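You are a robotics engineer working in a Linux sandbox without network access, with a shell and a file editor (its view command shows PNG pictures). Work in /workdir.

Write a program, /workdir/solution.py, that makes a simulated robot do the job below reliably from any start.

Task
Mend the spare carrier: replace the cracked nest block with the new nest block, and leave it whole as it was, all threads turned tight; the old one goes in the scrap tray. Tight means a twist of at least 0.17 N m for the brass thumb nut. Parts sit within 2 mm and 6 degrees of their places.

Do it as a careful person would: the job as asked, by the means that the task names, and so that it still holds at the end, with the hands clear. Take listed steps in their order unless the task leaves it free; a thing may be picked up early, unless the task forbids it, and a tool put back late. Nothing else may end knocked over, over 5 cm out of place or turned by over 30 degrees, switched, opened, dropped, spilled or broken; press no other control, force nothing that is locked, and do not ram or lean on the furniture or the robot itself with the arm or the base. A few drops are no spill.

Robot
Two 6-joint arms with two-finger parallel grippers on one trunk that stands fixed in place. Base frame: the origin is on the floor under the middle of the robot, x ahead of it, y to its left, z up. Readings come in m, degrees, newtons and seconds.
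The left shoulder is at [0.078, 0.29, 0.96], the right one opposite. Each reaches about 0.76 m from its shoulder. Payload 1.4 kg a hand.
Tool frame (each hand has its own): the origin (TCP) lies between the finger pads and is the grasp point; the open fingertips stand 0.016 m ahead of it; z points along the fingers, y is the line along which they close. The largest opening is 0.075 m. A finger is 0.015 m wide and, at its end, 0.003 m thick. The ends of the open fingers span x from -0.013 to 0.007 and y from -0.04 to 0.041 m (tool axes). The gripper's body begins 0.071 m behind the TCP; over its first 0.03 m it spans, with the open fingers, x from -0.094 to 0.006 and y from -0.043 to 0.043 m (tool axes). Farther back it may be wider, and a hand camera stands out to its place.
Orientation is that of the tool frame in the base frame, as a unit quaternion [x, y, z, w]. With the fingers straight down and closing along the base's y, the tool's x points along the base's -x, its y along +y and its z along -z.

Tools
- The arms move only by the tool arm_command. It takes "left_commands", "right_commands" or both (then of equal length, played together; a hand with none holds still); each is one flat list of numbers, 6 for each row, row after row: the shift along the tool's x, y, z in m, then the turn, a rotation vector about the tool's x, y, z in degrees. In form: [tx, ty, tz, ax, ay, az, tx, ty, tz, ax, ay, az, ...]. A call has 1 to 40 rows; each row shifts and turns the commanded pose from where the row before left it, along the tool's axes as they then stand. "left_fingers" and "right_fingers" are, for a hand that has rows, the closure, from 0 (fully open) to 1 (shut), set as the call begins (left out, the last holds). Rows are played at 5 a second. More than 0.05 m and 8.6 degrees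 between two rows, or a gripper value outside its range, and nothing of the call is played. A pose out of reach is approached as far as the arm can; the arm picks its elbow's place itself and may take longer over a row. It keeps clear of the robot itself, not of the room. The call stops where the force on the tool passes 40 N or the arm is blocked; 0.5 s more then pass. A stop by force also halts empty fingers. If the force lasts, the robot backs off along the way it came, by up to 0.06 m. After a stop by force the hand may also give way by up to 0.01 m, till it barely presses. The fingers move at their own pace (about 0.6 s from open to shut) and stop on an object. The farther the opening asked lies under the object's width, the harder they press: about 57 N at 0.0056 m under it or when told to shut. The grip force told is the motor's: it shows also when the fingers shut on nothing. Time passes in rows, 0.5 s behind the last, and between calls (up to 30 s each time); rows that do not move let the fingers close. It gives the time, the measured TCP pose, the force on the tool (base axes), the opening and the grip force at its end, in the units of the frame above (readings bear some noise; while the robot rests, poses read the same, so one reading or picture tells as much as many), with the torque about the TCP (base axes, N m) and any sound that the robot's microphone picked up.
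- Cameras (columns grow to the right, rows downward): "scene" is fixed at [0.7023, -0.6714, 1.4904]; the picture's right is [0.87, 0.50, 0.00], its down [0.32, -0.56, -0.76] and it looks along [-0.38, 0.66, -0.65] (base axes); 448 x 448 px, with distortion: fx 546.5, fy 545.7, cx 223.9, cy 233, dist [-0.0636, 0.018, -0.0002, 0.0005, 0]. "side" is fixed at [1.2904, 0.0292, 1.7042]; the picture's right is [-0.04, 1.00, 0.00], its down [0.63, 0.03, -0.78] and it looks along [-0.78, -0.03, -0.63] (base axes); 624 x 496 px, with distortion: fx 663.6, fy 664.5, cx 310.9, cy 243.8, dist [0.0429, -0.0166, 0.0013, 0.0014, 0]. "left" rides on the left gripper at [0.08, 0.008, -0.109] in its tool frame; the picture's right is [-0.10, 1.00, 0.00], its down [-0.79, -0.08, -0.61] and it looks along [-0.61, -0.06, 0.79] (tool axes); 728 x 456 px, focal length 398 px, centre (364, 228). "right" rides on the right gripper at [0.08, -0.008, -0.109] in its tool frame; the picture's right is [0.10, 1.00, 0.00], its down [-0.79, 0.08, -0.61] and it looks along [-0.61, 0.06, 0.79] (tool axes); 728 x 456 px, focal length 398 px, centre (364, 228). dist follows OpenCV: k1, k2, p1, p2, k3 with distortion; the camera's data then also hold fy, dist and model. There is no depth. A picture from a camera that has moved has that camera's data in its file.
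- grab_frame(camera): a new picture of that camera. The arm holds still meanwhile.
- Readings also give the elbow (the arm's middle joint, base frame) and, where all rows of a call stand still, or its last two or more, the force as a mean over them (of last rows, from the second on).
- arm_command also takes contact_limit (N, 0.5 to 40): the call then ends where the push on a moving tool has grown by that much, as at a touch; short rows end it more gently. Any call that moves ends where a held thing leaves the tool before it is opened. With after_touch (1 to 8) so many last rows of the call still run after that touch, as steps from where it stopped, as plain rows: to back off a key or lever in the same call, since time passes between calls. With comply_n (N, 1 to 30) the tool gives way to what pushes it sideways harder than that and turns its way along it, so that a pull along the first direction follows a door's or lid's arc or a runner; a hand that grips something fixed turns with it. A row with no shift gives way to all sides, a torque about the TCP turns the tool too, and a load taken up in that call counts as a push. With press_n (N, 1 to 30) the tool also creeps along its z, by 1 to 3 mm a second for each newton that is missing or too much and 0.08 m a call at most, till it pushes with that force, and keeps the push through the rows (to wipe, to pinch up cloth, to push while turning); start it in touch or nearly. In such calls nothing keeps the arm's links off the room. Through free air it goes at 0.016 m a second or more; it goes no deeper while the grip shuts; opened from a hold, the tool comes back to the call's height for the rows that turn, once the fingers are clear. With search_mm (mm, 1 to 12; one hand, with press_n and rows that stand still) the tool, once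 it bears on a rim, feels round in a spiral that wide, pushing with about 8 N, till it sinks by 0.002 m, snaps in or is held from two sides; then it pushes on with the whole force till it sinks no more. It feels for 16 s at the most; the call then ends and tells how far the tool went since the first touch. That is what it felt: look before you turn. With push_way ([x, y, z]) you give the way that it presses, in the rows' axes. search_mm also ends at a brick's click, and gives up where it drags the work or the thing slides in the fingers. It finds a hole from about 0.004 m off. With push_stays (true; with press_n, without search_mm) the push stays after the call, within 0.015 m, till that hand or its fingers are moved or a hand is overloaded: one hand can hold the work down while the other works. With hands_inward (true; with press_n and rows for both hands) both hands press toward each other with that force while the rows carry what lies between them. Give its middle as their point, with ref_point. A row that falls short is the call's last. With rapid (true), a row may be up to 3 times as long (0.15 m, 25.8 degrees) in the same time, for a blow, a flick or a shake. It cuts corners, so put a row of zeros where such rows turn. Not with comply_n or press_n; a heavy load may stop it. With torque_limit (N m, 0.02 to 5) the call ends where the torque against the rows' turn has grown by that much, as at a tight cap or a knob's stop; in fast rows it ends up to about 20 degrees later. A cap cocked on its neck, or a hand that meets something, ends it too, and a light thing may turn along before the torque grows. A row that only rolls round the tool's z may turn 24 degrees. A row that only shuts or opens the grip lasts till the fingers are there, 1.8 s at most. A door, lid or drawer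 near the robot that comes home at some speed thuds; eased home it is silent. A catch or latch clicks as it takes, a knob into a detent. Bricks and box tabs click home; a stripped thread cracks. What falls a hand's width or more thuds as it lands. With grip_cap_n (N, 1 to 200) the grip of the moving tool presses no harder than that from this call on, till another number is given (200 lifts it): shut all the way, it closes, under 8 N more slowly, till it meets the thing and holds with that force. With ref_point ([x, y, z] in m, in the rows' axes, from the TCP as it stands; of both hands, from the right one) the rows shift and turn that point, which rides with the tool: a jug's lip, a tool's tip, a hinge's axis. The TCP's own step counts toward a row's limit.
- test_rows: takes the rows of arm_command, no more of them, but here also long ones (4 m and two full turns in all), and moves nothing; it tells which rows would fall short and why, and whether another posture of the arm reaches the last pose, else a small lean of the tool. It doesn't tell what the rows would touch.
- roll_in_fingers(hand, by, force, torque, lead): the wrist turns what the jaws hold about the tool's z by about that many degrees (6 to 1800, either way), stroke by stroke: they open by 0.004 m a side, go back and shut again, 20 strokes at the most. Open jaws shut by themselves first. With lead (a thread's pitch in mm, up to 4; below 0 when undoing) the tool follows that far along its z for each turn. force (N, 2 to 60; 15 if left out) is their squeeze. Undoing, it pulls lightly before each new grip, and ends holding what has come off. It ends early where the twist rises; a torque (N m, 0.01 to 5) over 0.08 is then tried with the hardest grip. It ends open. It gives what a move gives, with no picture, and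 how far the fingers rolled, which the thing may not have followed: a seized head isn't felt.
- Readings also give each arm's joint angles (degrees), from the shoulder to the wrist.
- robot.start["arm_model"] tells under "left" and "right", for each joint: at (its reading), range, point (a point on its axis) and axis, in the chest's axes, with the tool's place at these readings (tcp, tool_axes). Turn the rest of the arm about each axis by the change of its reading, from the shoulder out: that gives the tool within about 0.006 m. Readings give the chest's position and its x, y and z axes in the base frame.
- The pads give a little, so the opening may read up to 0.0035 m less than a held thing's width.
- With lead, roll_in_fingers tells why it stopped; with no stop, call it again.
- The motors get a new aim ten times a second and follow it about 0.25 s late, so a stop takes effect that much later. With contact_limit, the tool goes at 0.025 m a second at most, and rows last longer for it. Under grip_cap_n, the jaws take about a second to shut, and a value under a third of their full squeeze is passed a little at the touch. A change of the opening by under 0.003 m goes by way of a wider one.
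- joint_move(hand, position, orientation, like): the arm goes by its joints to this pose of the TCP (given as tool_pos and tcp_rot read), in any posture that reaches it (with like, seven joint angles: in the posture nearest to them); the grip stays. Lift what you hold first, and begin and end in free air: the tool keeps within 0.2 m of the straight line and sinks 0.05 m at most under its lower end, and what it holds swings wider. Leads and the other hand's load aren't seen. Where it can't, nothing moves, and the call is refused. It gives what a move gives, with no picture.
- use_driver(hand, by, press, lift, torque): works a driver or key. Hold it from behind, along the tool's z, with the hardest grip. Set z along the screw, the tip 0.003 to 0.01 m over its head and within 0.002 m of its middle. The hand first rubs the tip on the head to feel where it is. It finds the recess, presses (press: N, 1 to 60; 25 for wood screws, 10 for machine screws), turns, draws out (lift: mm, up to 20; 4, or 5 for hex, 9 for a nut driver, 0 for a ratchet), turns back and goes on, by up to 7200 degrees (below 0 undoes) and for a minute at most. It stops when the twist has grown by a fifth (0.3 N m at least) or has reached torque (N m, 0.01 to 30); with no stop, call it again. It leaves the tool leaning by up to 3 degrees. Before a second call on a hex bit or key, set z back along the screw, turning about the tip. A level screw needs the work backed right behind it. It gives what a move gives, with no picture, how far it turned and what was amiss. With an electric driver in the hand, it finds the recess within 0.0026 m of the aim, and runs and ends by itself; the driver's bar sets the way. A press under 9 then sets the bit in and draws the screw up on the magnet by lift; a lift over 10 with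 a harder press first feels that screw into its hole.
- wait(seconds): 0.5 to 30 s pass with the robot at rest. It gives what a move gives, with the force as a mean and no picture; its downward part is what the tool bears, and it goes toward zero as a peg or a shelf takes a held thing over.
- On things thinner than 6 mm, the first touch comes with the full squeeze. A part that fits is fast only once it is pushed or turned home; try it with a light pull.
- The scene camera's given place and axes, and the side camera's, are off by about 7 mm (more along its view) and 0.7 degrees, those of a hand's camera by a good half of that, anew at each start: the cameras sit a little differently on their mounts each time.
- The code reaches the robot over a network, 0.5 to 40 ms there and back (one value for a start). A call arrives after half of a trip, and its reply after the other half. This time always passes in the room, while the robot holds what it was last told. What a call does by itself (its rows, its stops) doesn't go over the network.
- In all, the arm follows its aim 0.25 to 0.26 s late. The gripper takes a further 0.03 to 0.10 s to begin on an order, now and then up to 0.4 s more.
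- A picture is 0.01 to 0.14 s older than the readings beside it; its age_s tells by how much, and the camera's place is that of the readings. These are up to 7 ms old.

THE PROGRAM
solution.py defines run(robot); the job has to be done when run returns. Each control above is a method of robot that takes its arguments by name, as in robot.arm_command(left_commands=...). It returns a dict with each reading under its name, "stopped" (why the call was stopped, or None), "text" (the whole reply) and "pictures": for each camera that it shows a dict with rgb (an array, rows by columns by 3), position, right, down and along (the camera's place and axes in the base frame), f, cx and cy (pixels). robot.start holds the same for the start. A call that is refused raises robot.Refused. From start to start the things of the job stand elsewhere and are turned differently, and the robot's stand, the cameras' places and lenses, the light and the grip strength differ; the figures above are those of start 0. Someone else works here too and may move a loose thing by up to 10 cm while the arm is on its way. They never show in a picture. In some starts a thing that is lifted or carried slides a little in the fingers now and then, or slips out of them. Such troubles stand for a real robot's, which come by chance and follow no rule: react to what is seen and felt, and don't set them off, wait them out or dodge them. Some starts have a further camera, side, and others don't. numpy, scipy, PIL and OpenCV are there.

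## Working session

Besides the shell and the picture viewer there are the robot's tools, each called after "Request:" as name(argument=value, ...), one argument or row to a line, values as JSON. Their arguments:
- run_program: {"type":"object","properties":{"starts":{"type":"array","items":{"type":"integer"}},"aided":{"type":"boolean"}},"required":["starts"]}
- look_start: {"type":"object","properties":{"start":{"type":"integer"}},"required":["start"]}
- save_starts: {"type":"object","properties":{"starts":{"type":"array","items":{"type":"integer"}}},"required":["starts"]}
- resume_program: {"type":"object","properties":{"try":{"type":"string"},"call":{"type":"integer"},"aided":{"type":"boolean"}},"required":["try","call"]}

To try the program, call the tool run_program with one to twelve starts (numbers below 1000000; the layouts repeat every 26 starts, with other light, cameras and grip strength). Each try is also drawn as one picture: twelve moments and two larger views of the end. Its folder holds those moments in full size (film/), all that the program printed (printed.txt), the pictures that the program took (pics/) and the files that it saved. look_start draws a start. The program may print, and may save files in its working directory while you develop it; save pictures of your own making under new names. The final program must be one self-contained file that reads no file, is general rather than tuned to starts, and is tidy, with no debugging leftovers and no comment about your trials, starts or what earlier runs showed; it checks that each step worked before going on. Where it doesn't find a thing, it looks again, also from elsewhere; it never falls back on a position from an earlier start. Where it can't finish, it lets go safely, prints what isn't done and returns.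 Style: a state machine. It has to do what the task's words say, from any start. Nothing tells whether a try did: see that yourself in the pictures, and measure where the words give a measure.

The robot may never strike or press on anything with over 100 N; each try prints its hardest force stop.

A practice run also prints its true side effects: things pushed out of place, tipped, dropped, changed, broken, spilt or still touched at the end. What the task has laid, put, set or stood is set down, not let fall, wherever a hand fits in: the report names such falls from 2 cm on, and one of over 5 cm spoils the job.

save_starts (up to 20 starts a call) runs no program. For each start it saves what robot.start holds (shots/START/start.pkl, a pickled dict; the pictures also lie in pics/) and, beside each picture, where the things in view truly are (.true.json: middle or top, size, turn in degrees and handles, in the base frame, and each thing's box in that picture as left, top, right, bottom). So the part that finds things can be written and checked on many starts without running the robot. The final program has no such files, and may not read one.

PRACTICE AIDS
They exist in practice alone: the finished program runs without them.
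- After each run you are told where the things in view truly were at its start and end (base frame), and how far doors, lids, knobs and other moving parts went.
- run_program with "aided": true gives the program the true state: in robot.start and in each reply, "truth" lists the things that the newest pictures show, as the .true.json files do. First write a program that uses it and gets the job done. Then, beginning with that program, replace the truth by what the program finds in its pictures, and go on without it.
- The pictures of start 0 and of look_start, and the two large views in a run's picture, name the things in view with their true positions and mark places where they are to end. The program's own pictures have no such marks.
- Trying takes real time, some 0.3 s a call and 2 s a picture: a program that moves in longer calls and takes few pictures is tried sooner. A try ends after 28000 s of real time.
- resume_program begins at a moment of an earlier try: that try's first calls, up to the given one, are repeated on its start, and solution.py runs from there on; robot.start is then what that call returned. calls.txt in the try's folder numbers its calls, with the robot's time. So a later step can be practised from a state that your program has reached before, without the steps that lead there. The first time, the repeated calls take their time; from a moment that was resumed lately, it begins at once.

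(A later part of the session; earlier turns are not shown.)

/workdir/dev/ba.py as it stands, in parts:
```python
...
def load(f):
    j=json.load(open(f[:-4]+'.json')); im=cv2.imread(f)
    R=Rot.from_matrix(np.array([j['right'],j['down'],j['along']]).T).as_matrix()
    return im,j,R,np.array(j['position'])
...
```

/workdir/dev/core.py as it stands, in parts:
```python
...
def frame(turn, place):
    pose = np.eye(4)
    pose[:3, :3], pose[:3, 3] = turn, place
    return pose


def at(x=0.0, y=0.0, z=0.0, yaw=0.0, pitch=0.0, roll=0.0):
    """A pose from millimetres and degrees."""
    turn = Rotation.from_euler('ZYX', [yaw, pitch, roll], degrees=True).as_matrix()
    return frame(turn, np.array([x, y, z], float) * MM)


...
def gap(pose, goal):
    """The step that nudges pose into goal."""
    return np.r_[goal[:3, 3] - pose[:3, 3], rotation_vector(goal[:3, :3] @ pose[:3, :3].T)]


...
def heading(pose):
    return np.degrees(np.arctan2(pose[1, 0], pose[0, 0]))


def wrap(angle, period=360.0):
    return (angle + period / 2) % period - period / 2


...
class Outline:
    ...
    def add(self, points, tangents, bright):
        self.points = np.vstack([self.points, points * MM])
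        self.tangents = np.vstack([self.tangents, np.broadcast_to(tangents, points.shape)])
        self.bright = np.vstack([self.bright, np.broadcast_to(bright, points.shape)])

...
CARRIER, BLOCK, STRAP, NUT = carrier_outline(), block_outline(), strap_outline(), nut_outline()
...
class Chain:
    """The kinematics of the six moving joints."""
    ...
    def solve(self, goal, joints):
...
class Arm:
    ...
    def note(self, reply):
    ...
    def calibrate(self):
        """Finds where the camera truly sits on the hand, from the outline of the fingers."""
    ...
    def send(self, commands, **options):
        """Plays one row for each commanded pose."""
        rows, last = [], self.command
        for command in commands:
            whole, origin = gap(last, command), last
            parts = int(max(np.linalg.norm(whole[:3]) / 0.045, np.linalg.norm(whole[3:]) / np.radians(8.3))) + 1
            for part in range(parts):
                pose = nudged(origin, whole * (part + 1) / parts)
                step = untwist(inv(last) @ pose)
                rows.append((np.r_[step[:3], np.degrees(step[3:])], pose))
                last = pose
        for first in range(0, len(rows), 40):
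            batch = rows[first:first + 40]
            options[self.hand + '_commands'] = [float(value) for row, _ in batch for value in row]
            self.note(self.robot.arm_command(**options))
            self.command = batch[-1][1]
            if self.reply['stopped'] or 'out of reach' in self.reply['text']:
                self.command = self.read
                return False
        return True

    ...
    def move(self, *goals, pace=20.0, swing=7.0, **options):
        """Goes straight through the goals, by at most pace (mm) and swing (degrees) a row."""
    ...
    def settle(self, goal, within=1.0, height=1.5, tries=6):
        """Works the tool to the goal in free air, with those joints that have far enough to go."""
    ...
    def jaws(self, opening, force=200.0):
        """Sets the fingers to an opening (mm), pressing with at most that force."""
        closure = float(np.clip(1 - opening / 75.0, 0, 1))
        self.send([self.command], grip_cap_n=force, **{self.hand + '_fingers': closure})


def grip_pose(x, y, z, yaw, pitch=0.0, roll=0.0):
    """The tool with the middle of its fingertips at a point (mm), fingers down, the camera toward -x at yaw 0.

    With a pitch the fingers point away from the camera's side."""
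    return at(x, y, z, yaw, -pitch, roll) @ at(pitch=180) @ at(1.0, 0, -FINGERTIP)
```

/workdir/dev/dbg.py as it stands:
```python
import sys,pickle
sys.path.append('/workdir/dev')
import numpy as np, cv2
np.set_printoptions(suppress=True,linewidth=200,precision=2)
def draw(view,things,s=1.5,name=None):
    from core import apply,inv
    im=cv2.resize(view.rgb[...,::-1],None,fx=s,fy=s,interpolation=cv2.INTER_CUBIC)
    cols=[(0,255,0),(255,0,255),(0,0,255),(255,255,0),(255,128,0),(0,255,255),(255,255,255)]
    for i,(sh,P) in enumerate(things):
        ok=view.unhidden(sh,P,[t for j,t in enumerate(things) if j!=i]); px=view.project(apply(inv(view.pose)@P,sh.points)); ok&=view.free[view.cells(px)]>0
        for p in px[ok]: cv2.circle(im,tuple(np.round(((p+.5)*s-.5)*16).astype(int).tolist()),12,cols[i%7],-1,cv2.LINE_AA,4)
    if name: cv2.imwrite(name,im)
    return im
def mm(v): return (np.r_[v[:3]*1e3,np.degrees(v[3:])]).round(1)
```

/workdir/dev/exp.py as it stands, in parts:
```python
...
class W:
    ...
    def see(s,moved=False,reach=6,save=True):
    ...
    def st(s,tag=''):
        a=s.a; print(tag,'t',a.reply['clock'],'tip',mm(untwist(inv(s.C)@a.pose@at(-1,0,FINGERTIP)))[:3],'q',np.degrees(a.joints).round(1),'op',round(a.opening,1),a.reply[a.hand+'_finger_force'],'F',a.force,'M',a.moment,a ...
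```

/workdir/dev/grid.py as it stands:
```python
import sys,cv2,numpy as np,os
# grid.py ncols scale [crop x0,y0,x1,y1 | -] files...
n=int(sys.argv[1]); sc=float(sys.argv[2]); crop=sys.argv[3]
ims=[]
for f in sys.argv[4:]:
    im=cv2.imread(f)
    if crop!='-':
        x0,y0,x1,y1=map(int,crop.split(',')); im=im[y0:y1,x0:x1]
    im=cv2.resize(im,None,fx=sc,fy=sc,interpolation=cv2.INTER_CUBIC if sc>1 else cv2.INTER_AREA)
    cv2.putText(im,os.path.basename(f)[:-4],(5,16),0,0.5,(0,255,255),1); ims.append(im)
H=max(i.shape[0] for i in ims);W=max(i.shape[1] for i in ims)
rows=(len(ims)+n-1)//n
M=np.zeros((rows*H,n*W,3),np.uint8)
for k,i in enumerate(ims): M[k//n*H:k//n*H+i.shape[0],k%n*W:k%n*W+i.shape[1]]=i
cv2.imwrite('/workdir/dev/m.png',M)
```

```bash
cd /workdir; grep -v -E '^(left_|right_|chest|clock)' runs/010_start1/printed.txt | cut -c1-220; cat runs/010_start1/calls.txt; python3 dev/grid.py 2 0.7 - runs/010_start1/v0{1,5,6,9}.png
```

```text
0.868421052631579
 t 4.8 tip [16.   1.2 84.3] q [35.7 41.7 61.4 77.5 89.9  6.1] op 75.1 0.0 F [-8.2  5.7 -3.4] M [ 0.06 -0.05  0.06] None
see 1 0.94 631 innov [-5.8 -3.8  1.3 -1.4  1.4  1.8] C [368.4  62. ] 1.8 tool [20.   2.3 83.6]
 t 9.1 tip [-0.5 54.4 56.6] q [25.2 26.4 91.8 62.5 88.3 55.6] op 75.1 0.0 F [ 6.3 -2.7  0.6] M [ 0.07  0.05 -0.02] None
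see 2 0.95 649 innov [ 5.6  1.7  0.2 -0.2 -0.1  0.5] C [369.1  65.6] -0.2 tool [-5.6 52.8 56.6]
 t 13.5 tip [-2.6 51.  54.8] q [ 36.   26.7  91.7  61.6  87.7 -50.4] op 75.1 0.0 F [ 6.2 -4.5 -0.3] M [ 0.04 -0.03  0.  ] None
see 3 0.88 668 innov [-0.9 -1.5  0.3  0.1 -0.1 -0.6] C [368.   64.9] -0.3 tool [-2.1 52.5 54.4]
 t 15.8 tip [-1.5 54.5 51.6] q [31.6 31.2 85.8 63.7 88.1 -8. ] op 75.1 0.0 F [-6.9  4.2 -1.3] M [-0.11  0.   -0.05] None
see 4 0.93 582 innov [ 0.7  2.8 -1.1  0.3  0.2  0.6] C [367.1  65.7] 0.2 tool [-1.9 52.1 52.4]
 t 17.7 tip [-2.7 53.8 40.9] q [31.4 31.8 87.6 61.6 88.3 -6.5] op 40.0 0.2 F [-0.6 -0.6  2. ] M [-0.01  0.06 -0.07] None
 t 20.7 tip [ 0.2 51.6 41.6] q [31.4 31.8 87.3 61.1 88.2 -6.5] op 40.0 0.1 F [-5.7  3.3 -1.4] M [-0.05 -0.02 -0.04] None
see 5 0.96 495 innov [-0.7 -1.1  0.5 -0.1  0.1 -0.1] C [367.2  65.4] 0.2 tool [ 0.8 52.6 41.2]
 t 22.2 tip [-1.6 52.7 24.1] q [31.6 32.8 89.7 58.  88.2 -6.5] op 40.0 0.0 F [0.1 1.1 2.6] M [ 0.    0.03 -0.05] None
 t 23.7 tip [-0.5 51.6 26.3] q [31.6 32.8 89.2 58.4 88.1 -6.5] op 40.0 0.0 F [-1.2  1.6 -0.6] M [0.06 0.04 0.02] None
see 6 0.92 376 innov [-0.6 -1.3  0.1 -0.1 -0.2 -0.2] C [366.8  65.1] 0.2 tool [ 0.  52.9 26.3]
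    ('nut', 1) [ 0.  52.  22.3 -0.  -0.   0. ] 0.94 64
 t 71.8 tip [ 1.  51.5 12.7] q [ 24.2  23.9 106.   51.6  88.3 106.6] op 23.2 26.7 F [ 4.6 -1.2  0. ] M [-0.13 -0.17 -0.07] the arm has no room for the strokes
see 7 0.86 333 innov [ 0.9 -0.1 -0.1  0.1 -0.2 -0.3] C [367.4  65. ] -0.1 tool [-0.1 51.6 12.8]
    ('nut', 1) [ 0.  52.  22.3 -0.   0.   0. ] 0.93 41
 t 101.4 tip [ 1.3 53.3  1.9] q [ 24.   22.7 110.8  46.7  87.8 117.1] op 29.0 29.1 F [ 0.9 -0.9  2. ] M [ 0.12  0.05 -0.11] the arm has no room for the strokes
see 8 0.84 327 innov [ 0.9  1.5 -0.5 -0.1  0.1  0.3] C [368.4  66.4] 0.2 tool [ 0.7 51.8  2.4]
    ('nut', 1) [-0.  52.  22.4 -0.  -0.  -0. ] 0.94 50
 t 160.7 tip [ 0.9 54.1  1.7] q [ 23.5  23.1 110.4  47.4  87.4 117.4] op 29.9 29.0 F [0.6 0.3 1.1] M [ 0.03  0.   -0.04] the arm has no room for the strokes
see 9 0.84 325 innov [ 0.1 -0.2 -0.2  0.1 -0.  -0.4] C [368.4  66.2] -0.2 tool [ 0.5 54.2  1.8]
    ('nut', 1) [-0.  52.  22.4 -0.  -0.  -0. ] 1.0 50
1 1.9 s joint_move
2 1.9 s grab_frame
3 4.8 s arm_command
4 4.8 s grab_frame
5 9.1 s arm_command
6 9.1 s grab_frame
7 13.5 s arm_command
8 13.5 s grab_frame
9 15.8 s arm_command
10 15.9 s grab_frame
11 17.0 s arm_command
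12 17.7 s arm_command
13 18.5 s arm_command
14 19.2 s arm_command
15 19.9 s arm_command
16 20.7 s arm_command
17 20.7 s grab_frame
18 22.2 s arm_command
19 23.0 s arm_command
20 23.7 s arm_command
21 23.7 s grab_frame
22 71.8 s roll_in_fingers
23 71.8 s grab_frame
24 101.4 s roll_in_fingers
25 101.4 s grab_frame
26 160.7 s roll_in_fingers
27 160.8 s grab_frame
```

View /workdir/dev/m.png

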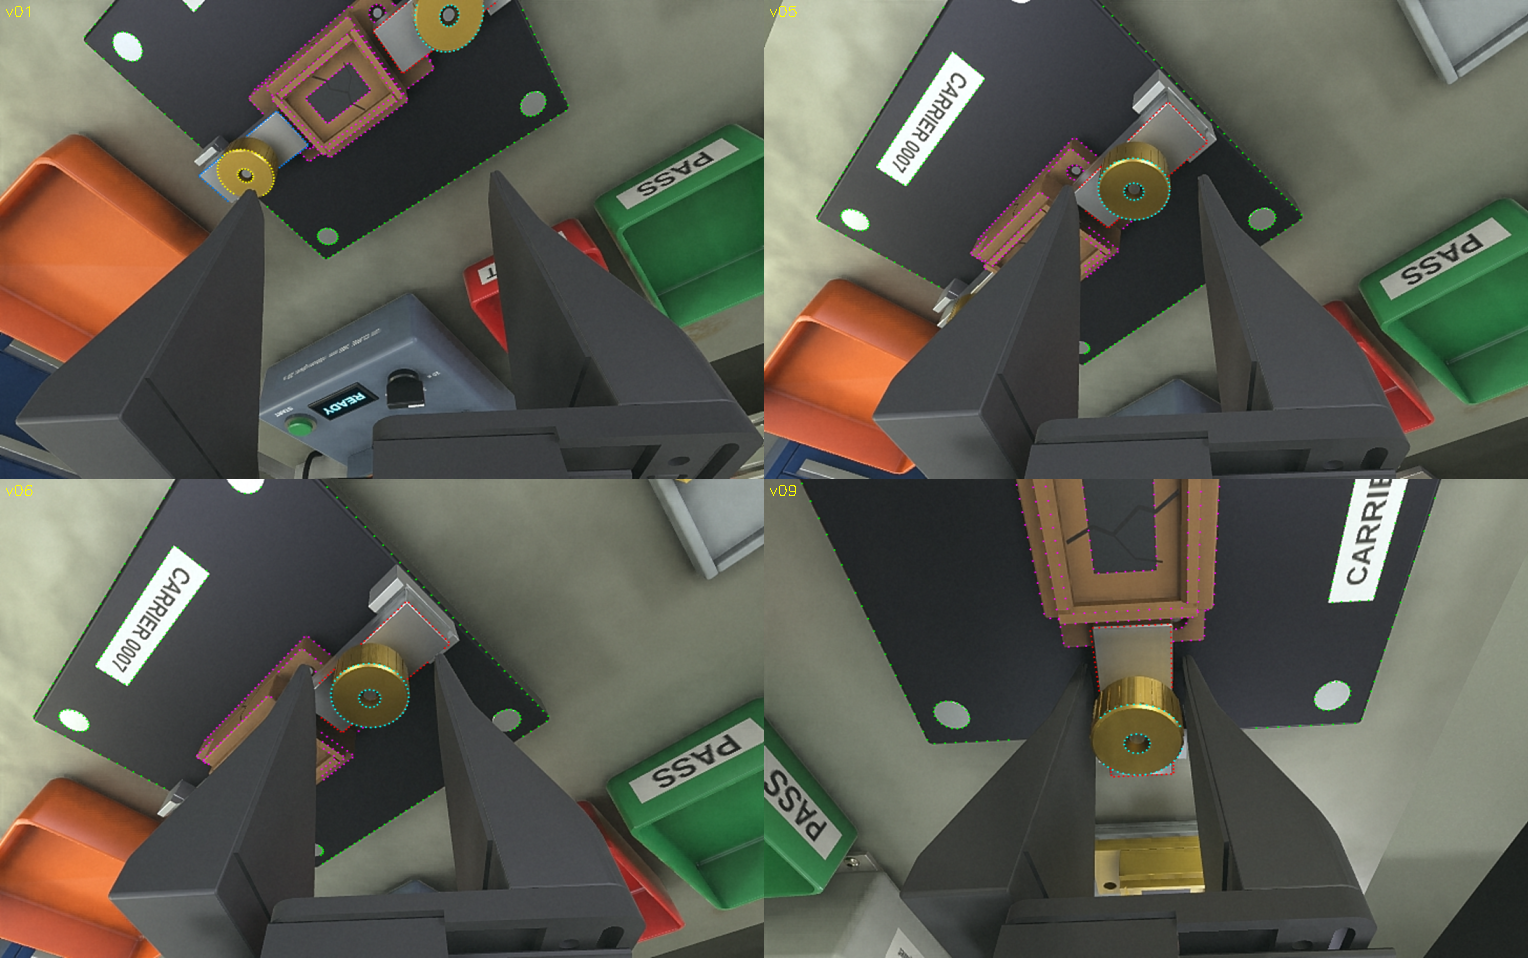

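```bash
cd /workdir; cat > solution.py <<'E'
import sys; sys.path.append('/workdir/dev')
from exp import *
def run(robot):
    w=W(robot); a=w.a; r=w.arms['right']
    r.note(robot.joint_move(hand='right',position=[0.25,-0.5,1.02],orientation=list(Rotation.from_matrix(grip_pose(0,0,0,-30)[:3,:3]).as_quat())))
    print(a.calibrate())
    a.move(w.C@grip_pose(20,0,90,-30)); w.see()
    P=10; y0,y1=-120,60
    def G(z,yaw): return w.C@grip_pose(0,52,z,yaw,P)
    a.jaws(42)
    for yaw in (y1,-30,y0):
        a.move(G(50,yaw)); w.st(); w.see()
    w.loose.add(('nut',1)); z=27
    a.settle(G(44,y0)); a.move(G(z,y0),pace=5)
    for i in range(4):
        a.settle(G(z,y0)); w.st('before')
        a.jaws(0,30); w.st('shut')
        for y in np.linspace(y0,y1,4)[1:]:
            a.move(G(z,y)); w.st('  turn')
        a.jaws(42); w.st('open'); w.see(True)
        z=w.parts['nut',1][1][2,3]*1e3+5
        a.move(G(z,-30),G(z,y0)); w.st('back')
E
```

```text
(no output)
```

Request:
run_program(
  starts=[1],
  aided=true,
)

```text
start 1: the program ran to its end; ended at 104 s after 50 calls; force stops 0; side effects: none; picture: runs/011_start1/film.png
truly, at the start (base frame, m): new nest block middle [0.364, 0.239, 0.819], turned 179.0 degrees; strap clamp middle [0.368, 0.112, 0.838], turned -90.0 degrees; strap clamp middle [0.368, 0.008, 0.838], turned -90.0 degrees; brass thumb nut middle [0.368, 0.112, 0.851], turned -90.0 degrees; brass thumb nut middle [0.368, 0.008, 0.851], turned -90.0 degrees; cracked nest block middle [0.368, 0.06, 0.836], turned -90.0 degrees; scrap tray top [0.368, -0.15, 0.804], turned -90.0 degrees; scrap tray middle [0.368, -0.15, 0.816], turned -90.0 degrees; spare carrier middle [0.368, 0.06, 0.828], turned -90.0 degrees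; spare part tray middle [0.382, 0.284, 0.804], turned -91.0 degrees; timer dial middle [0.544, -0.03, 0.859], turned to -60.0 degrees (shut -60.0, open 60.0); emergency stop button middle [0.56, 0.278, 0.881], slid to 0.0 (shut 0.0, open 0.007); start button middle [0.542, -0.125, 0.853], slid to -0.0 (shut 0.0, open 0.003); feed button middle [0.544, 0.345, 0.855], slid to -0.0 (shut 0.0, open 0.003); green pass box middle [0.58, 0.175, 0.817], turned -88.0 degrees; return button middle [0.544, 0.398, 0.855], slid to -0.0 (shut 0.0, open 0.003)
truly, at the end (base frame, m): new nest block middle [0.364, 0.239, 0.819], turned 179.0 degrees; strap clamp middle [0.368, 0.112, 0.838], turned -90.0 degrees; strap clamp middle [0.368, 0.008, 0.838], turned -90.0 degrees; brass thumb nut middle [0.368, 0.112, 0.853], turned -95.0 degrees; brass thumb nut middle [0.368, 0.008, 0.851], turned -90.0 degrees; cracked nest block middle [0.368, 0.06, 0.836], turned -90.0 degrees; scrap tray top [0.368, -0.15, 0.804], turned -90.0 degrees; spare carrier middle [0.368, 0.06, 0.828], turned -90.0 degrees; spare part tray middle [0.382, 0.284, 0.804], turned -91.0 degrees; green pass box middle [0.58, 0.175, 0.817], turned -88.0 degrees; red reject box middle [0.584, 0.075, 0.817], turned -93.0 degrees; timer dial middle [0.544, -0.03, 0.859], turned to -60.0 degrees (shut -60.0, open 60.0); emergency stop button middle [0.56, 0.278, 0.881], slid to 0.0 (shut 0.0, open 0.007); scrap tray middle [0.368, -0.15, 0.816], turned -90.0 degrees; feed button middle [0.544, 0.345, 0.855], slid to -0.0 (shut 0.0, open 0.003); start button middle [0.542, -0.125, 0.853], slid to -0.0 (shut 0.0, open 0.003)
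truly, parts that move: timer dial turns from -60 (shut) to 60 (open) degrees: -60 at the start, -60 to -60 on the way, -60 at the end; emergency stop button slides from 0 (shut) to 7 (open) mm: 0 at the start, 0 to 0 on the way, 0 at the end; start button slides from 0 (shut) to 3 (open) mm: -0 at the start, -0 to -0 on the way, -0 at the end; feed button slides from 0 (shut) to 3 (open) mm: -0 at the start, -0 to -0 on the way, -0 at the end; return button slides from 0 (shut) to 3 (open) mm: -0 at the start, -0 to -0 on the way, -0 at the end
op 42.3 0.1 F [-2.5  2.4 -0.3] M [-0.07 -0.01 -0.04] None
see 6 0.88 340 innov [ 0.1  0.5 -0.4  0.2 -0.1 -0. ] C [368.2  66.2] -0.5 tool [ 0.5 51.5 28.7]
    ('nut', 1) [ 0.  52.  23.1 -0.   0.  -0. ] 0.89 64
back t 64.3 tip [-1.3 52.5 25. ] q [ 32.4  23.8 102.2  54.2  78.6 -84.3] op 42.3 0.0 F [-5.7  3.  -0.6] M [ 0.02 -0.08  0.04] None
before t 65.0 tip [-0.5 52.7 26.6] q [ 32.3  23.8 101.7  54.9  78.7 -85.3] op 42.3 0.0 F [-4.7  2.5 -1.2] M [ 0.02 -0.04  0.04] None
shut t 66.5 tip [ 0.3 52.4 27.7] q [ 32.3  23.9 101.4  55.2  78.7 -85.5] op 23.2 27.8 F [-7.2  3.7  0. ] M [-0.11 -0.2   0.04] None
  turn t 69.0 tip [ 0.2 53.6 28.7] q [ 31.3  22.9 102.7  45.9  83.8 -26.9] op 23.2 26.8 F [ 6.5 -2.8 -0.7] M [-0.07  0.23 -0.1 ] None
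  turn t 71.4 tip [-1.5 52.4 28.4] q [ 29.8  22.9 102.8  45.8  93.2  30.5] op 23.2 26.8 F [-0.2 -0.5 -1. ] M [-0.11  0.02 -0.09] None
  turn t 73.8 tip [-1.  50.2 27.9] q [ 29.1  23.2 102.4  53.9  98.3  89.6] op 23.2 26.8 F [-6.2  2.8 -0.5] M [ 0.04  0.14 -0.07] None
open t 74.7 tip [-1.  51.3 28.6] q [ 29.   23.2 102.1  54.7  98.6  91.1] op 42.3 0.0 F [-6.5  3.3  0.1] M [-0.06 -0.01 -0.07] None
see 7 0.89 351 innov [-0.1  0.3 -0.4  0.   0.1  0.1] C [368.2  66.5] -0.3 tool [-0.8 51.  29. ]
    ('nut', 1) [ 0.  52.  23.6  0.   0.  -0. ] 0.92 64
back t 84.2 tip [ 1.3 52.1 27.3] q [ 32.1  23.5 102.1  53.9  78.4 -83.6] op 42.3 0.1 F [-3.5  2.4  0.9] M [ 0.02 -0.09  0.03] None
before t 85.0 tip [-0.7 52.6 27.5] q [ 32.2  23.6 101.9  54.7  78.4 -85. ] op 42.3 0.0 F [-3.6  2.2 -0.9] M [ 0.03 -0.05  0.04] None
shut t 86.5 tip [ 1.  51.6 28.1] q [ 32.2  23.5 101.9  54.4  78.5 -85.3] op 23.2 26.6 F [-2.1  1.7 -0.3] M [-0.11 -0.11  0.03] None
  turn t 88.8 tip [ 0.1 53.9 28.5] q [ 31.4  23.2 102.5  46.2  83.8 -27.7] op 23.2 26.8 F [ 5.1 -3.9 -0.2] M [ 0.01  0.17 -0.03] None
  turn t 91.2 tip [-1.5 52.3 28.8] q [ 29.8  22.9 102.9  45.7  93.1  29.9] op 23.2 26.7 F [ 5.3 -4.4 -2.1] M [-0.02  0.04 -0.08] None
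  turn t 93.5 tip [-1.5 49.9 28.5] q [ 29.1  23.  102.6  53.8  98.3  89.5] op 23.2 27.2 F [-6.8  2.  -3.1] M [ 0.04  0.07 -0.06] None
open t 94.5 tip [-0.1 53.5 30. ] q [ 28.7  23.  102.1  54.8  98.8  91.1] op 42.3 0.1 F [-4.3  2.6 -0.9] M [-0.07  0.03 -0.06] None
see 8 0.9 336 innov [-0.1 -0.2  0.2  0.1 -0.   0.1] C [368.   66.2] -0.3 tool [ 0.1 53.7 29.8]
    ('nut', 1) [ 0.  52.  24.1 -0.   0.   0. ] 0.92 64
back t 104.1 tip [ 0.4 51.8 28.7] q [ 32.3  23.5 101.7  54.6  78.6 -83.5] op 42.3 0.0 F [-4.8  2.6 -0.5] M [ 0.05 -0.03  0.08] None
```

```bash
cd /workdir; cat > dev/t.py <<'E'
import sys; sys.path.append('/workdir/dev')
from core import *; from dbg import *
d=pickle.load(open('shots/0/start.pkl','rb')); K={h:Chain(d,h) for h in ('left','right')}
def margin(h,P):
    k=K[h]; sg=1 if h=='left' else -1
    q1=np.arctan2(0.3-sg*P[1,3],P[0,3]-.06); yaw=np.radians(wrap(heading(P)-180))
    q=k.solve(P,np.array([q1,.7,1.1,1.2,1.57,np.clip(yaw+sg*q1,-2,2)]))
    if q is None: return -99
    m=np.degrees(np.minimum(q-k.limits[:,0],k.limits[:,1]-q)); m[2]-=15
    return m.min()
L=[(368,60),(368,-40),(418,110),(418,60),(418,10),(418,-40),(418,-90),(468,110),(468,60),(468,10),(468,-40),(468,-90),(518,110)]
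for x,y in L:
    C=at(x,y,822); print('==',x,y)
    for e in (1,-1):
        o=[]
        for h in K:
            for p in (10,15,20):
                ok=[yw for yw in range(-170,171,10) if margin(h,C@grip_pose(0,52*e,33,yw,p))>4]
                if ok: o.append('%s p%d %d..%d(%d)'%(h[0],p,ok[0],ok[-1],len(ok)))
        print(' nut',e,' | '.join(o)); o=[]
        for h in K:
            for nm,yw,p in (('wide',-90,30),('wide',-90,38),('str',90,0),('str',90,-10)):
                m=max((min(margin(h,C@at(0,0,0,0 if e>0 else 180)@at(0,52,z,s*a)@grip_pose(0,20,20,yw,p)) for a in (0,45,90) for z in (0,22)),s) for s in (1,-1))
                if m[0]>-8: o.append('%s %s%d %d(%d)'%(h[0],nm,p,*m))
        print('   strap',' | '.join(o))
    o=[]
    for h in K:
        for yw in (0,90,-90):
            m=['%d'%min(margin(h,C@grip_pose(0,0,z,yw,p)) for z in (14,50)) for p in (0,10,20,30,38)]
            if max(map(int,m))>0: o.append('%s y%d '%(h[0],yw)+','.join(m))
    print(' block',' | '.join(o))
E
python3 dev/t.py
```

```text
== 368 60
 nut 1 l p10 -140..80(23) | l p15 -140..80(23) | l p20 -140..70(22) | r p15 -20..130(16) | r p20 -20..130(16)
   strap l wide30 28(1) | l wide38 19(1) | l str0 5(-1) | l str-10 10(-1)
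 nut -1 l p10 -150..70(23) | l p15 -150..60(22) | l p20 -150..60(22) | r p10 -40..130(18) | r p15 -40..130(18) | r p20 -40..130(18)
   strap l str0 10(1) | r wide30 45(-1) | r wide38 35(-1)
 block l y0 22,34,45,44,36 | l y-90 23,32,40,49,43 | r y0 1,18,31,42,52 | r y90 -3,19,34,48,59
== 368 -40
 nut 1 l p10 -150..70(23) | l p15 -150..60(22) | l p20 -150..60(22) | r p10 -40..130(18) | r p15 -40..130(18) | r p20 -40..130(18)
   strap l wide30 41(1) | l wide38 32(1) | l str-10 -4(-1) | r str0 4(-1)
 nut -1 l p10 -160..50(22) | l p15 -140..40(19) | l p20 -140..40(19) | r p10 -50..120(18) | r p15 -50..120(18) | r p20 -50..120(18)
   strap r wide30 30(-1) | r wide38 21(-1)
 block l y0 8,22,34,45,55 | l y-90 6,23,36,49,57 | r y0 20,32,43,48,41 | r y90 21,31,40,49,45
== 418 110
 nut 1 l p10 -130..90(23) | l p15 -130..90(23) | l p20 -130..80(22)
   strap l wide30 34(1) | l wide38 26(1) | l str0 16(-1) | l str-10 4(-1)
 nut -1 l p10 -140..80(23) | l p15 -140..70(22) | l p20 -140..70(22) | r p10 -40..130(18) | r p15 -40..130(18) | r p20 -40..130(18)
   strap l str0 8(1) | r wide30 43(-1) | r wide38 53(-1)
 block l y0 19,33,46,45,36 | l y90 5,1,-4,-10,-15 | l y-90 21,29,35,41,45 | r y0 -99,-99,-99,29,41 | r y90 -99,-99,-99,35,49
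== 418 60
 nut 1 l p10 -140..80(23) | l p15 -140..80(23) | l p20 -130..80(22) | r p20 10..90(9)
   strap l wide30 39(1) | l wide38 30(1) | l str0 8(-1) | l str-10 -1(-1)
 nut -1 l p10 -150..70(23) | l p15 -150..70(23) | l p20 -140..70(22) | r p10 -40..130(18) | r p15 -40..130(18) | r p20 -40..130(18)
   strap r wide30 45(-1) | r wide38 45(-1)
 block l y0 14,29,42,54,45 | l y-90 16,26,35,43,49 | r y0 -99,2,25,40,51 | r y90 -99,2,25,40,51
== 418 10
 nut 1 l p10 -140..80(23) | l p15 -140..70(22) | l p20 -140..70(22) | r p10 -30..120(16) | r p15 -30..120(16) | r p20 -30..130(17)
   strap l wide30 44(1) | l wide38 35(1) | l str0 1(-1)
 nut -1 l p10 -150..70(23) | l p15 -140..50(20) | l p20 -130..50(19) | r p10 -50..120(18) | r p15 -50..120(18) | r p20 -50..120(18)
   strap r wide30 44(-1) | r wide38 37(-1)
 block l y0 5,23,37,50,56 | l y-90 7,21,33,43,52 | r y0 -2,19,34,48,59 | r y90 1,18,31,43,52
== 418 -40
 nut 1 l p10 -150..70(23) | l p15 -150..70(23) | l p20 -140..70(22) | r p10 -40..130(18) | r p15 -40..130(18) | r p20 -40..130(18)
   strap l wide30 45(1) | l wide38 41(1) | l str0 -4(-1)
 nut -1 l p15 -80..-10(8) | l p20 -110..10(13) | r p10 -50..120(18) | r p15 -50..120(18) | r p20 -50..120(18)
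   strap r wide30 41(-1) | r wide38 31(-1)
 block l y0 -99,13,29,44,54 | l y-90 -99,12,28,42,52 | r y0 11,26,40,54,49 | r y90 13,24,34,43,50
== 418 -90
 nut 1 l p10 -150..70(23) | l p15 -140..50(20) | l p20 -130..50(19) | r p10 -50..120(18) | r p15 -50..120(18) | r p20 -50..120(18)
   strap l wide30 44(1) | l wide38 50(1) | r str0 1(-1)
 nut -1 r p10 -60..110(18) | r p15 -60..110(18) | r p20 -60..110(18)
   strap r wide30 36(-1) | r wide38 28(-1)
 block l y0 -99,-99,16,34,46 | l y-90 -99,-99,19,38,50 | r y0 17,31,45,48,40 | r y90 19,28,35,42,47
== 468 110
 nut 1 l p10 -130..90(23) | l p15 -130..90(23) | l p20 -120..90(22)
   strap l wide30 32(1) | l wide38 33(1) | l str0 9(-1)
 nut -1 l p10 -140..80(23) | l p15 -140..80(23) | l p20 -130..70(21) | r p20 0..90(10)
   strap r wide30 33(-1) | r wide38 44(-1)
 block l y0 7,26,42,57,47 | l y90 8,3,0,-9,-99 | l y-90 13,21,28,34,38 | r y0 -99,-99,-99,-99,28 | r y90 -99,-99,-99,-99,28
== 468 60
 nut 1 l p10 -130..90(23) | l p15 -130..80(22) | l p20 -130..80(22)
   strap l wide30 35(1) | l wide38 38(1) | l str0 0(-1)
 nut -1 l p10 -130..60(20) | l p15 -120..50(18) | l p20 -120..50(18) | r p10 -20..100(13) | r p15 -40..110(16) | r p20 -40..120(17)
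   strap r wide30 36(-1) | r wide38 45(-1)
 block l y0 -99,21,37,53,56 | l y90 2,-1,-8,-99,-99 | l y-90 4,17,27,35,42 | r y0 -99,-99,-99,35,49 | r y90 -99,-99,-99,29,42
== 468 10
 nut 1 l p10 -140..80(23) | l p15 -140..80(23) | l p20 -130..70(21) | r p20 0..80(9)
   strap l wide30 36(1) | l wide38 42(1)
 nut -1 l p15 -70..-10(7) | l p20 -100..20(13) | r p10 -50..120(18) | r p15 -50..120(18) | r p20 -50..120(18)
   strap r wide30 37(-1) | r wide38 43(-1)
 block l y0 -99,10,31,47,60 | l y-90 -99,7,23,35,43 | r y0 -99,-99,27,44,57 | r y90 -99,-99,20,34,43
== 468 -40
 nut 1 l p10 -140..70(22) | l p15 -130..60(20) | l p20 -120..50(18) | r p10 30..40(2) | r p15 -40..110(16) | r p20 -40..110(16)
   strap l wide30 37(1) | l wide38 44(1)
 nut -1 r p10 -60..110(18) | r p15 -60..110(18) | r p20 -60..110(18)
   strap r wide30 36(-1) | r wide38 40(-1)
 block l y0 -99,-99,20,39,52 | l y-90 -99,-99,14,31,43 | r y0 -99,17,35,51,60 | r y90 -5,14,25,35,42
== 468 -90
 nut 1 l p15 -80..0(9) | l p20 -100..20(13) | r p10 -50..120(18) | r p15 -50..120(18) | r p20 -50..120(18)
   strap l wide30 35(1) | l wide38 45(1)
 nut -1 r p10 -60..110(18) | r p15 -60..110(18) | r p20 -60..110(18)
   strap r wide30 33(-1) | r wide38 35(-1)
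 block l y0 -99,-99,-99,19,39 | l y-90 -99,-99,-99,15,36 | r y0 4,24,40,56,50 | r y90 10,20,28,35,40
== 518 110
 nut 1 l p10 -130..90(23) | l p15 -120..90(22) | l p20 -120..80(21)
   strap l wide30 23(1) | l wide38 24(1)
 nut -1 l p15 -90..40(14) | l p20 -100..50(16)
   strap r wide38 24(-1)
 block l y0 -99,14,35,53,60 | l y90 10,0,-99,-99,-99 | l y-90 -99,8,17,24,29
```

```bash
cd /workdir; cat >> dev/dbg.py <<'E'
import time,os
class Count:
    """counts the calls, logs them"""
    def __init__(s,robot,n=0): s.r=robot; s.n=n; s.start=robot.start; s.Refused=robot.Refused; s.t0=time.time()
    def __getattr__(s,name):
        f=getattr(s.r,name)
        def g(**k):
            s.n+=1; return f(**k)
        return g
    def __reduce__(s): return (int,(s.n,))
def checkpoint(w,tag):
    v=getattr(w,'v',None); w.v=None
    pickle.dump(w,open(tag+'.pkl','wb')); w.v=v; print('CHECKPOINT',tag,'call',w.robot.n,'real',round(time.time()-w.robot.t0))
def restore(robot,path):
    w=pickle.load(open(path,'rb')); w.robot=Count(robot,w.robot)
    for a in w.arms.values(): a.robot=w.robot
    return w
E
python3 - <<'E'
s=open('/workdir/dev/core.py').read()
s=s.replace("""            parts = int(max(np.linalg.norm(whole[:3]) / 0.045, np.linalg.norm(whole[3:]) / np.radians(8.3))) + 1
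""","""            size = max(np.linalg.norm(whole[:3]) / 0.045, np.linalg.norm(whole[3:]) / np.radians(8.3))
            parts = int(size / (3 if options.get('rapid') else 1)) + 1
""")
open('/workdir/dev/core.py','w').write(s)
E
cat > solution.py <<'E'
import sys; sys.path.append('/workdir/dev')
from exp import *
def run(robot):
    robot=Count(robot)
    w=W(robot); a=w.a; r=w.arms['right']
    r.note(robot.joint_move(hand='right',position=[0.25,-0.5,1.02],orientation=list(Rotation.from_matrix(grip_pose(0,0,0,-30)[:3,:3]).as_quat())))
    r.command=frame(grip_pose(0,0,0,-30)[:3,:3],[0.25,-0.5,1.02])
    print(a.calibrate())
    a.move(w.C@grip_pose(20,0,90,-30)); w.see()
    P=10; y0,y1=-135,75
    def G(z,yaw): return w.C@grip_pose(0,52,z,yaw,P)
    def arc(z,ya,yb,step,dz=0): 
        n=int(abs(yb-ya)/step)+1; return [G(z+dz*(i+1)/n,ya+(yb-ya)*(i+1)/n) for i in range(n)]
    a.jaws(42)
    for yaw in (y1,-30,y0):
        a.move(G(50,yaw)); w.see(save=False)
    w.loose.add(('nut',1)); z=27
    a.settle(G(44,y0)); a.move(G(z,y0),pace=5)
    for i in range(11):
        a.settle(G(z,y0),2,1.5)
        a.jaws(0,30)
        a.move(*arc(z,y0,y1,7.5 if i<1 else 15,.58),swing=20,rapid=i>=1); w.st('  turn')
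        a.jaws(42); w.see(True,save=False)
        z=w.parts['nut',1][1][2,3]*1e3+5
        if i==10: break
        a.move(*arc(z,y1,y0,20),swing=24,rapid=True); w.st('back')
    a.move(G(60,y1)); checkpoint(w,'loose')
E
```

```text
(no output)
```

Request:
run_program(
  starts=[1],
  aided=true,
)

```text
start 1: the program ran to its end; ended at 178 s after 93 calls; force stops 0; side effects: none; picture: runs/012_start1/film.png
truly, at the start (base frame, m): new nest block middle [0.364, 0.239, 0.819], turned 179.0 degrees; strap clamp middle [0.368, 0.112, 0.838], turned -90.0 degrees; strap clamp middle [0.368, 0.008, 0.838], turned -90.0 degrees; brass thumb nut middle [0.368, 0.112, 0.851], turned -90.0 degrees; brass thumb nut middle [0.368, 0.008, 0.851], turned -90.0 degrees; cracked nest block middle [0.368, 0.06, 0.836], turned -90.0 degrees; scrap tray top [0.368, -0.15, 0.804], turned -90.0 degrees; scrap tray middle [0.368, -0.15, 0.816], turned -90.0 degrees; spare carrier middle [0.368, 0.06, 0.828], turned -90.0 degrees; spare part tray middle [0.382, 0.284, 0.804], turned -91.0 degrees; timer dial middle [0.544, -0.03, 0.859], turned to -60.0 degrees (shut -60.0, open 60.0); emergency stop button middle [0.56, 0.278, 0.881], slid to 0.0 (shut 0.0, open 0.007); start button middle [0.542, -0.125, 0.853], slid to -0.0 (shut 0.0, open 0.003); feed button middle [0.544, 0.345, 0.855], slid to -0.0 (shut 0.0, open 0.003); green pass box middle [0.58, 0.175, 0.817], turned -88.0 degrees; return button middle [0.544, 0.398, 0.855], slid to -0.0 (shut 0.0, open 0.003)
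truly, at the end (base frame, m): new nest block middle [0.364, 0.239, 0.819], turned 179.0 degrees; strap clamp middle [0.368, 0.112, 0.838], turned -90.0 degrees; strap clamp middle [0.368, 0.008, 0.838], turned -90.0 degrees; brass thumb nut middle [0.367, 0.112, 0.857], turned 57.0 degrees; brass thumb nut middle [0.368, 0.008, 0.851], turned -90.0 degrees; cracked nest block middle [0.368, 0.06, 0.836], turned -90.0 degrees; scrap tray top [0.368, -0.15, 0.804], turned -90.0 degrees; spare carrier middle [0.368, 0.06, 0.828], turned -90.0 degrees; spare part tray middle [0.382, 0.284, 0.804], turned -91.0 degrees; timer dial middle [0.544, -0.03, 0.859], turned to -60.0 degrees (shut -60.0, open 60.0); red reject box middle [0.584, 0.075, 0.817], turned -93.0 degrees; green pass box middle [0.58, 0.175, 0.817], turned -88.0 degrees; emergency stop button middle [0.56, 0.278, 0.881], slid to 0.0 (shut 0.0, open 0.007); scrap tray middle [0.368, -0.15, 0.816], turned -90.0 degrees; start button middle [0.542, -0.125, 0.853], slid to -0.0 (shut 0.0, open 0.003); feed button middle [0.544, 0.345, 0.855], slid to -0.0 (shut 0.0, open 0.003)
truly, parts that move: timer dial turns from -60 (shut) to 60 (open) degrees: -60 at the start, -60 to -60 on the way, -60 at the end; emergency stop button slides from 0 (shut) to 7 (open) mm: 0 at the start, 0 to 0 on the way, 0 at the end; start button slides from 0 (shut) to 3 (open) mm: -0 at the start, -0 to -0 on the way, -0 at the end; feed button slides from 0 (shut) to 3 (open) mm: -0 at the start, -0 to -0 on the way, -0 at the end; return button slides from 0 (shut) to 3 (open) mm: -0 at the start, -0 to -0 on the way, -0 at the end
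 101.8  57.2  78.6 -96.7] op 41.8 0.1 F [-5.   2.9 -0.9] M [-0.02 -0.07  0.04] None
  turn t 107.2 tip [ 0.6 51.5 30.9] q [ 28.9  23.5 101.2  57.6  98.1 103.1] op 22.6 26.7 F [-5.1  3.7  1.1] M [ 0.07 -0.06 -0.05] None
see 10 0.91 336 innov [ 0.7  0.3 -0.3  0.  -0.   0.1] C [368.1  65.2] -0.6 tool [ 0.7 51.3 30.6]
    ('nut', 1) [-0.  52.  25.6  0.  -0.   0. ] 0.97 64
back t 114.5 tip [ 0.8 54.2 30.2] q [ 32.1  23.5 101.4  57.3  78.8 -96.6] op 41.8 0.0 F [-5.3  2.9 -1.6] M [-0.01 -0.01  0.  ] None
  turn t 120.3 tip [-0.1 51.5 31. ] q [ 28.8  23.  101.9  56.8  97.8 102.9] op 22.9 26.9 F [-4.   1.9 -4.4] M [ 0.06 -0.06 -0.07] None
see 11 0.91 337 innov [ 0.4  0.5  0.5  0.1 -0.1  0. ] C [368.3  65.7] -0.6 tool [ 0.2 50.7 32.1]
    ('nut', 1) [-0.  52.  26.1  0.  -0.  -0. ] 0.94 64
back t 127.7 tip [ 1.5 53.6 31.6] q [ 32.1  23.5 100.9  57.8  78.8 -96.7] op 41.8 0.1 F [-5.2  3.5  0.1] M [ 0.   -0.08  0.02] None
  turn t 133.5 tip [-0.5 51.  32. ] q [ 28.8  22.8 101.9  57.   97.8 103. ] op 22.9 25.8 F [-4.4  1.5 -3.9] M [ 0.   -0.07 -0.05] None
see 12 0.91 336 innov [-0.   0.3  0.2 -0.1  0.   0.1] C [368.4  66. ] -0.4 tool [ 0.7 50.2 33.8]
    ('nut', 1) [-0.1 52.  26.7  0.  -0.  -0. ] 0.92 64
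back t 140.7 tip [-0.4 54.3 30.8] q [ 32.1  23.2 101.6  57.4  78.8 -96.3] op 41.8 0.0 F [-5.3  3.4 -0.7] M [-0.03 -0.04  0.02] None
  turn t 146.6 tip [-0.3 51.  33.4] q [ 28.8  22.8 101.5  57.8  97.9 104.8] op 22.6 25.7 F [-5.4  2.  -3.3] M [ 0.05 -0.1  -0.06] None
see 13 0.91 328 innov [-0.1 -0.  -0.1 -0.   0.1  0. ] C [368.3  66. ] -0.4 tool [ 1.8 49.9 36.8]
    ('nut', 1) [-0.1 52.  27.3  0.  -0.   0. ] 0.89 64
back t 154.0 tip [ 1.6 54.1 30.9] q [ 32.   23.7 100.9  57.9  78.9 -96.7] op 41.8 0.1 F [-4.5  3.5  0.5] M [-0.01 -0.05  0.04] None
  turn t 159.8 tip [-0.7 50.4 34.3] q [ 28.8  22.4 101.8  57.3  97.7 103.3] op 22.6 26.1 F [-5.4  3.  -3.1] M [ 0.08  0.03 -0.06] None
see 14 0.92 329 innov [-0.2 -0.3 -0.   0.  -0.  -0.1] C [368.1  65.7] -0.5 tool [-0.4 50.4 36.8]
    ('nut', 1) [-0.1 52.  27.9 -0.  -0.   0. ] 0.92 64
back t 167.1 tip [ 0.5 54.3 31.5] q [ 32.   23.3 101.3  57.7  78.7 -96.7] op 41.8 0.1 F [-3.8  2.1  0.1] M [-0.02 -0.03  0.03] None
  turn t 172.9 tip [ 0.7 50.9 36.9] q [ 28.8  22.4 101.3  57.9  97.8 103.2] op 22.6 26.8 F [-4.3  1.8 -2.6] M [ 0.03 -0.06 -0.05] None
see 15 0.91 325 innov [ 0.4 -0.2  0.   0.  -0.   0.1] C [368.5  65.5] -0.4 tool [ 0.9 50.9 37.1]
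    ('nut', 1) [-0.2 52.  27.7  0.  -0.   0. ] 0.92 64
CHECKPOINT loose call 93 real 335
```

```bash
cd /workdir; ls runs/012_start1/pics/*.png | tail -4; grep -A1 '^see' runs/012_start1/printed.txt | grep nut | cut -c1-60; python3 dev/grid.py 4 2.6 290,130,430,290 $(ls runs/012_start1/pics/*left.png | tail -8)
```

```text
runs/012_start1/pics/092_left.png
runs/012_start1/pics/099_left.png
runs/012_start1/pics/106_left.png
runs/012_start1/pics/113_left.png
    ('nut', 1) [-0.  52.  22.7  0.  -0.   0. ] 0.91 64
    ('nut', 1) [-0.  52.  23.3  0.  -0.   0. ] 0.86 64
    ('nut', 1) [-0.  52.  23.9  0.  -0.  -0. ] 0.92 64
    ('nut', 1) [-0.  52.  24.4  0.  -0.  -0. ] 0.94 64
    ('nut', 1) [-0. 52. 25.  0. -0.  0.] 0.94 64
    ('nut', 1) [-0.  52.  25.6  0.  -0.   0. ] 0.97 64
    ('nut', 1) [-0.  52.  26.1  0.  -0.  -0. ] 0.94 64
    ('nut', 1) [-0.1 52.  26.7  0.  -0.  -0. ] 0.92 64
    ('nut', 1) [-0.1 52.  27.3  0.  -0.   0. ] 0.89 64
    ('nut', 1) [-0.1 52.  27.9 -0.  -0.   0. ] 0.92 64
    ('nut', 1) [-0.2 52.  27.7  0.  -0.   0. ] 0.92 64
```

View /workdir/dev/m.png

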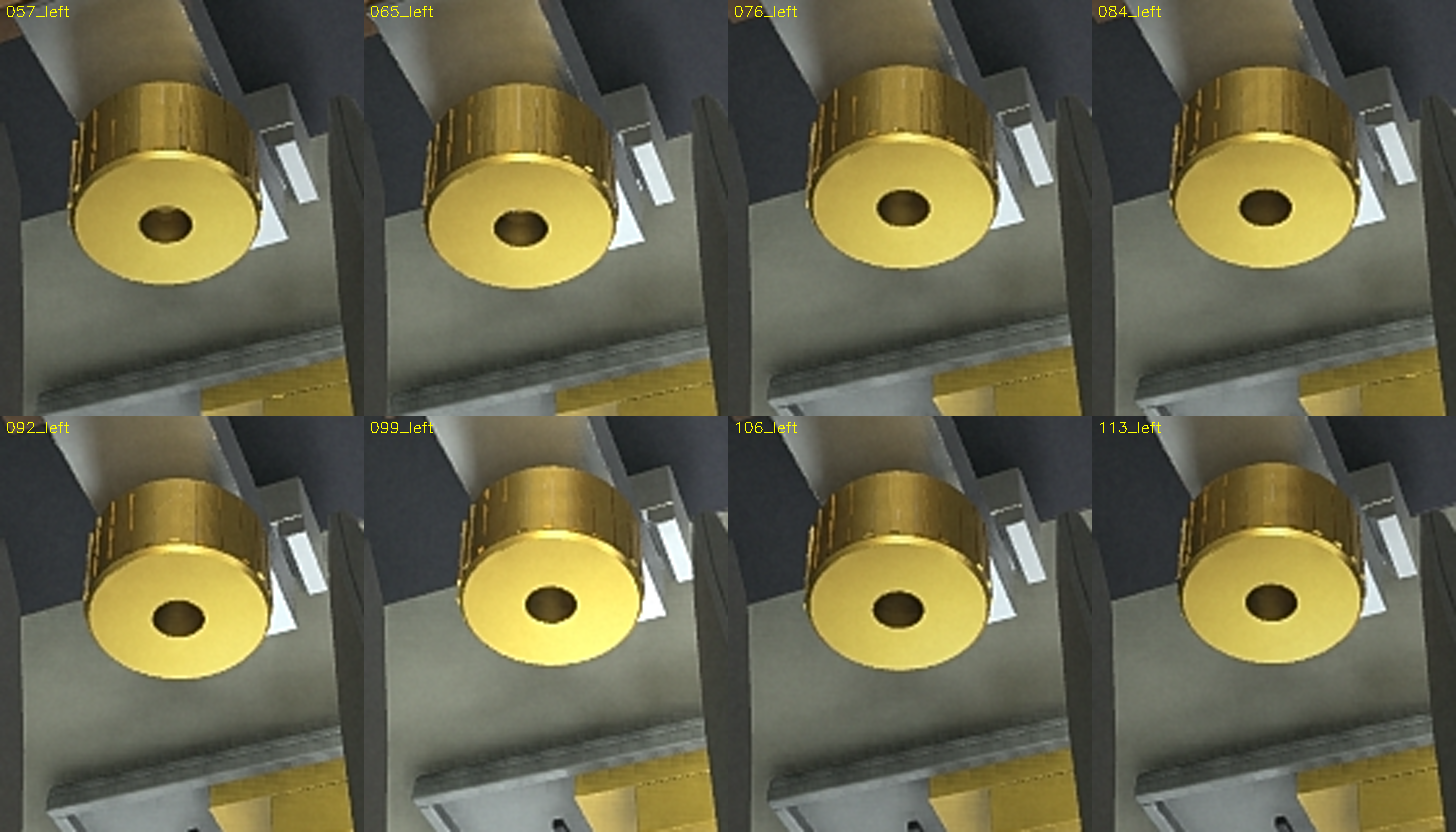

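```bash
cd /workdir; tail -18 runs/012_start1/calls.txt; cat > solution.py <<'E'
import sys; sys.path.append('/workdir/dev')
from exp import *
def run(robot):
    w=restore(robot,'/workdir/runs/012_start1/loose.pkl'); a=w.a; w.robot.n=80
    a.note(robot.wait(seconds=0.5)); w.robot.n+=1
    g=a.read.copy(); g[2,3]+=0.03
    a.note(w.robot.joint_move(hand='left',position=list(g[:3,3]),orientation=list(Rotation.from_matrix(g[:3,:3]).as_quat()))); a.command=g; w.st('jm'); print(mm(gap(a.read,g)))
    w.parts['nut',1]=(NUT,at(0,52,27.3)); w.loose.add(('strap',1))
    def G(z,ang=0,s=19): return w.C@at(0,52,z,ang)@grip_pose(0,s,0,-90,33)
    a.jaws(34)
    a.move(w.C@grip_pose(0,52,65,0,10),G(55),swing=8); w.see()
    a.move(G(34)); a.settle(G(34)); w.see()
    a.move(G(21.5),pace=5); a.settle(G(21),1,.7); w.st(); w.see()
    checkpoint(w,'at')
    a.jaws(0,40); w.st('shut'); w.see()
    for z in (23,25,27,29,31):
        a.move(G(z)); w.st('lift %d'%z)
        if z in (27,31): w.see()
    checkpoint(w,'up')
    for ang in (10,30,60,90):
        a.move(G(29,ang)); w.st('swing %d'%ang); w.see(True)
    checkpoint(w,'swung')
    for z in (22,16,12):
        a.move(G(z,90),pace=5); w.st('lower %d'%z)
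    a.jaws(34); w.st(); w.see()
E
```

```text
76 141.4 s arm_command
77 142.9 s arm_command
78 146.6 s arm_command
79 147.5 s arm_command
80 147.6 s grab_frame
81 154.0 s arm_command
82 154.7 s arm_command
83 156.2 s arm_command
84 159.8 s arm_command
85 160.7 s arm_command
86 160.7 s grab_frame
87 167.1 s arm_command
88 167.8 s arm_command
89 169.4 s arm_command
90 172.9 s arm_command
91 173.9 s arm_command
92 173.9 s grab_frame
93 178.4 s arm_command
```

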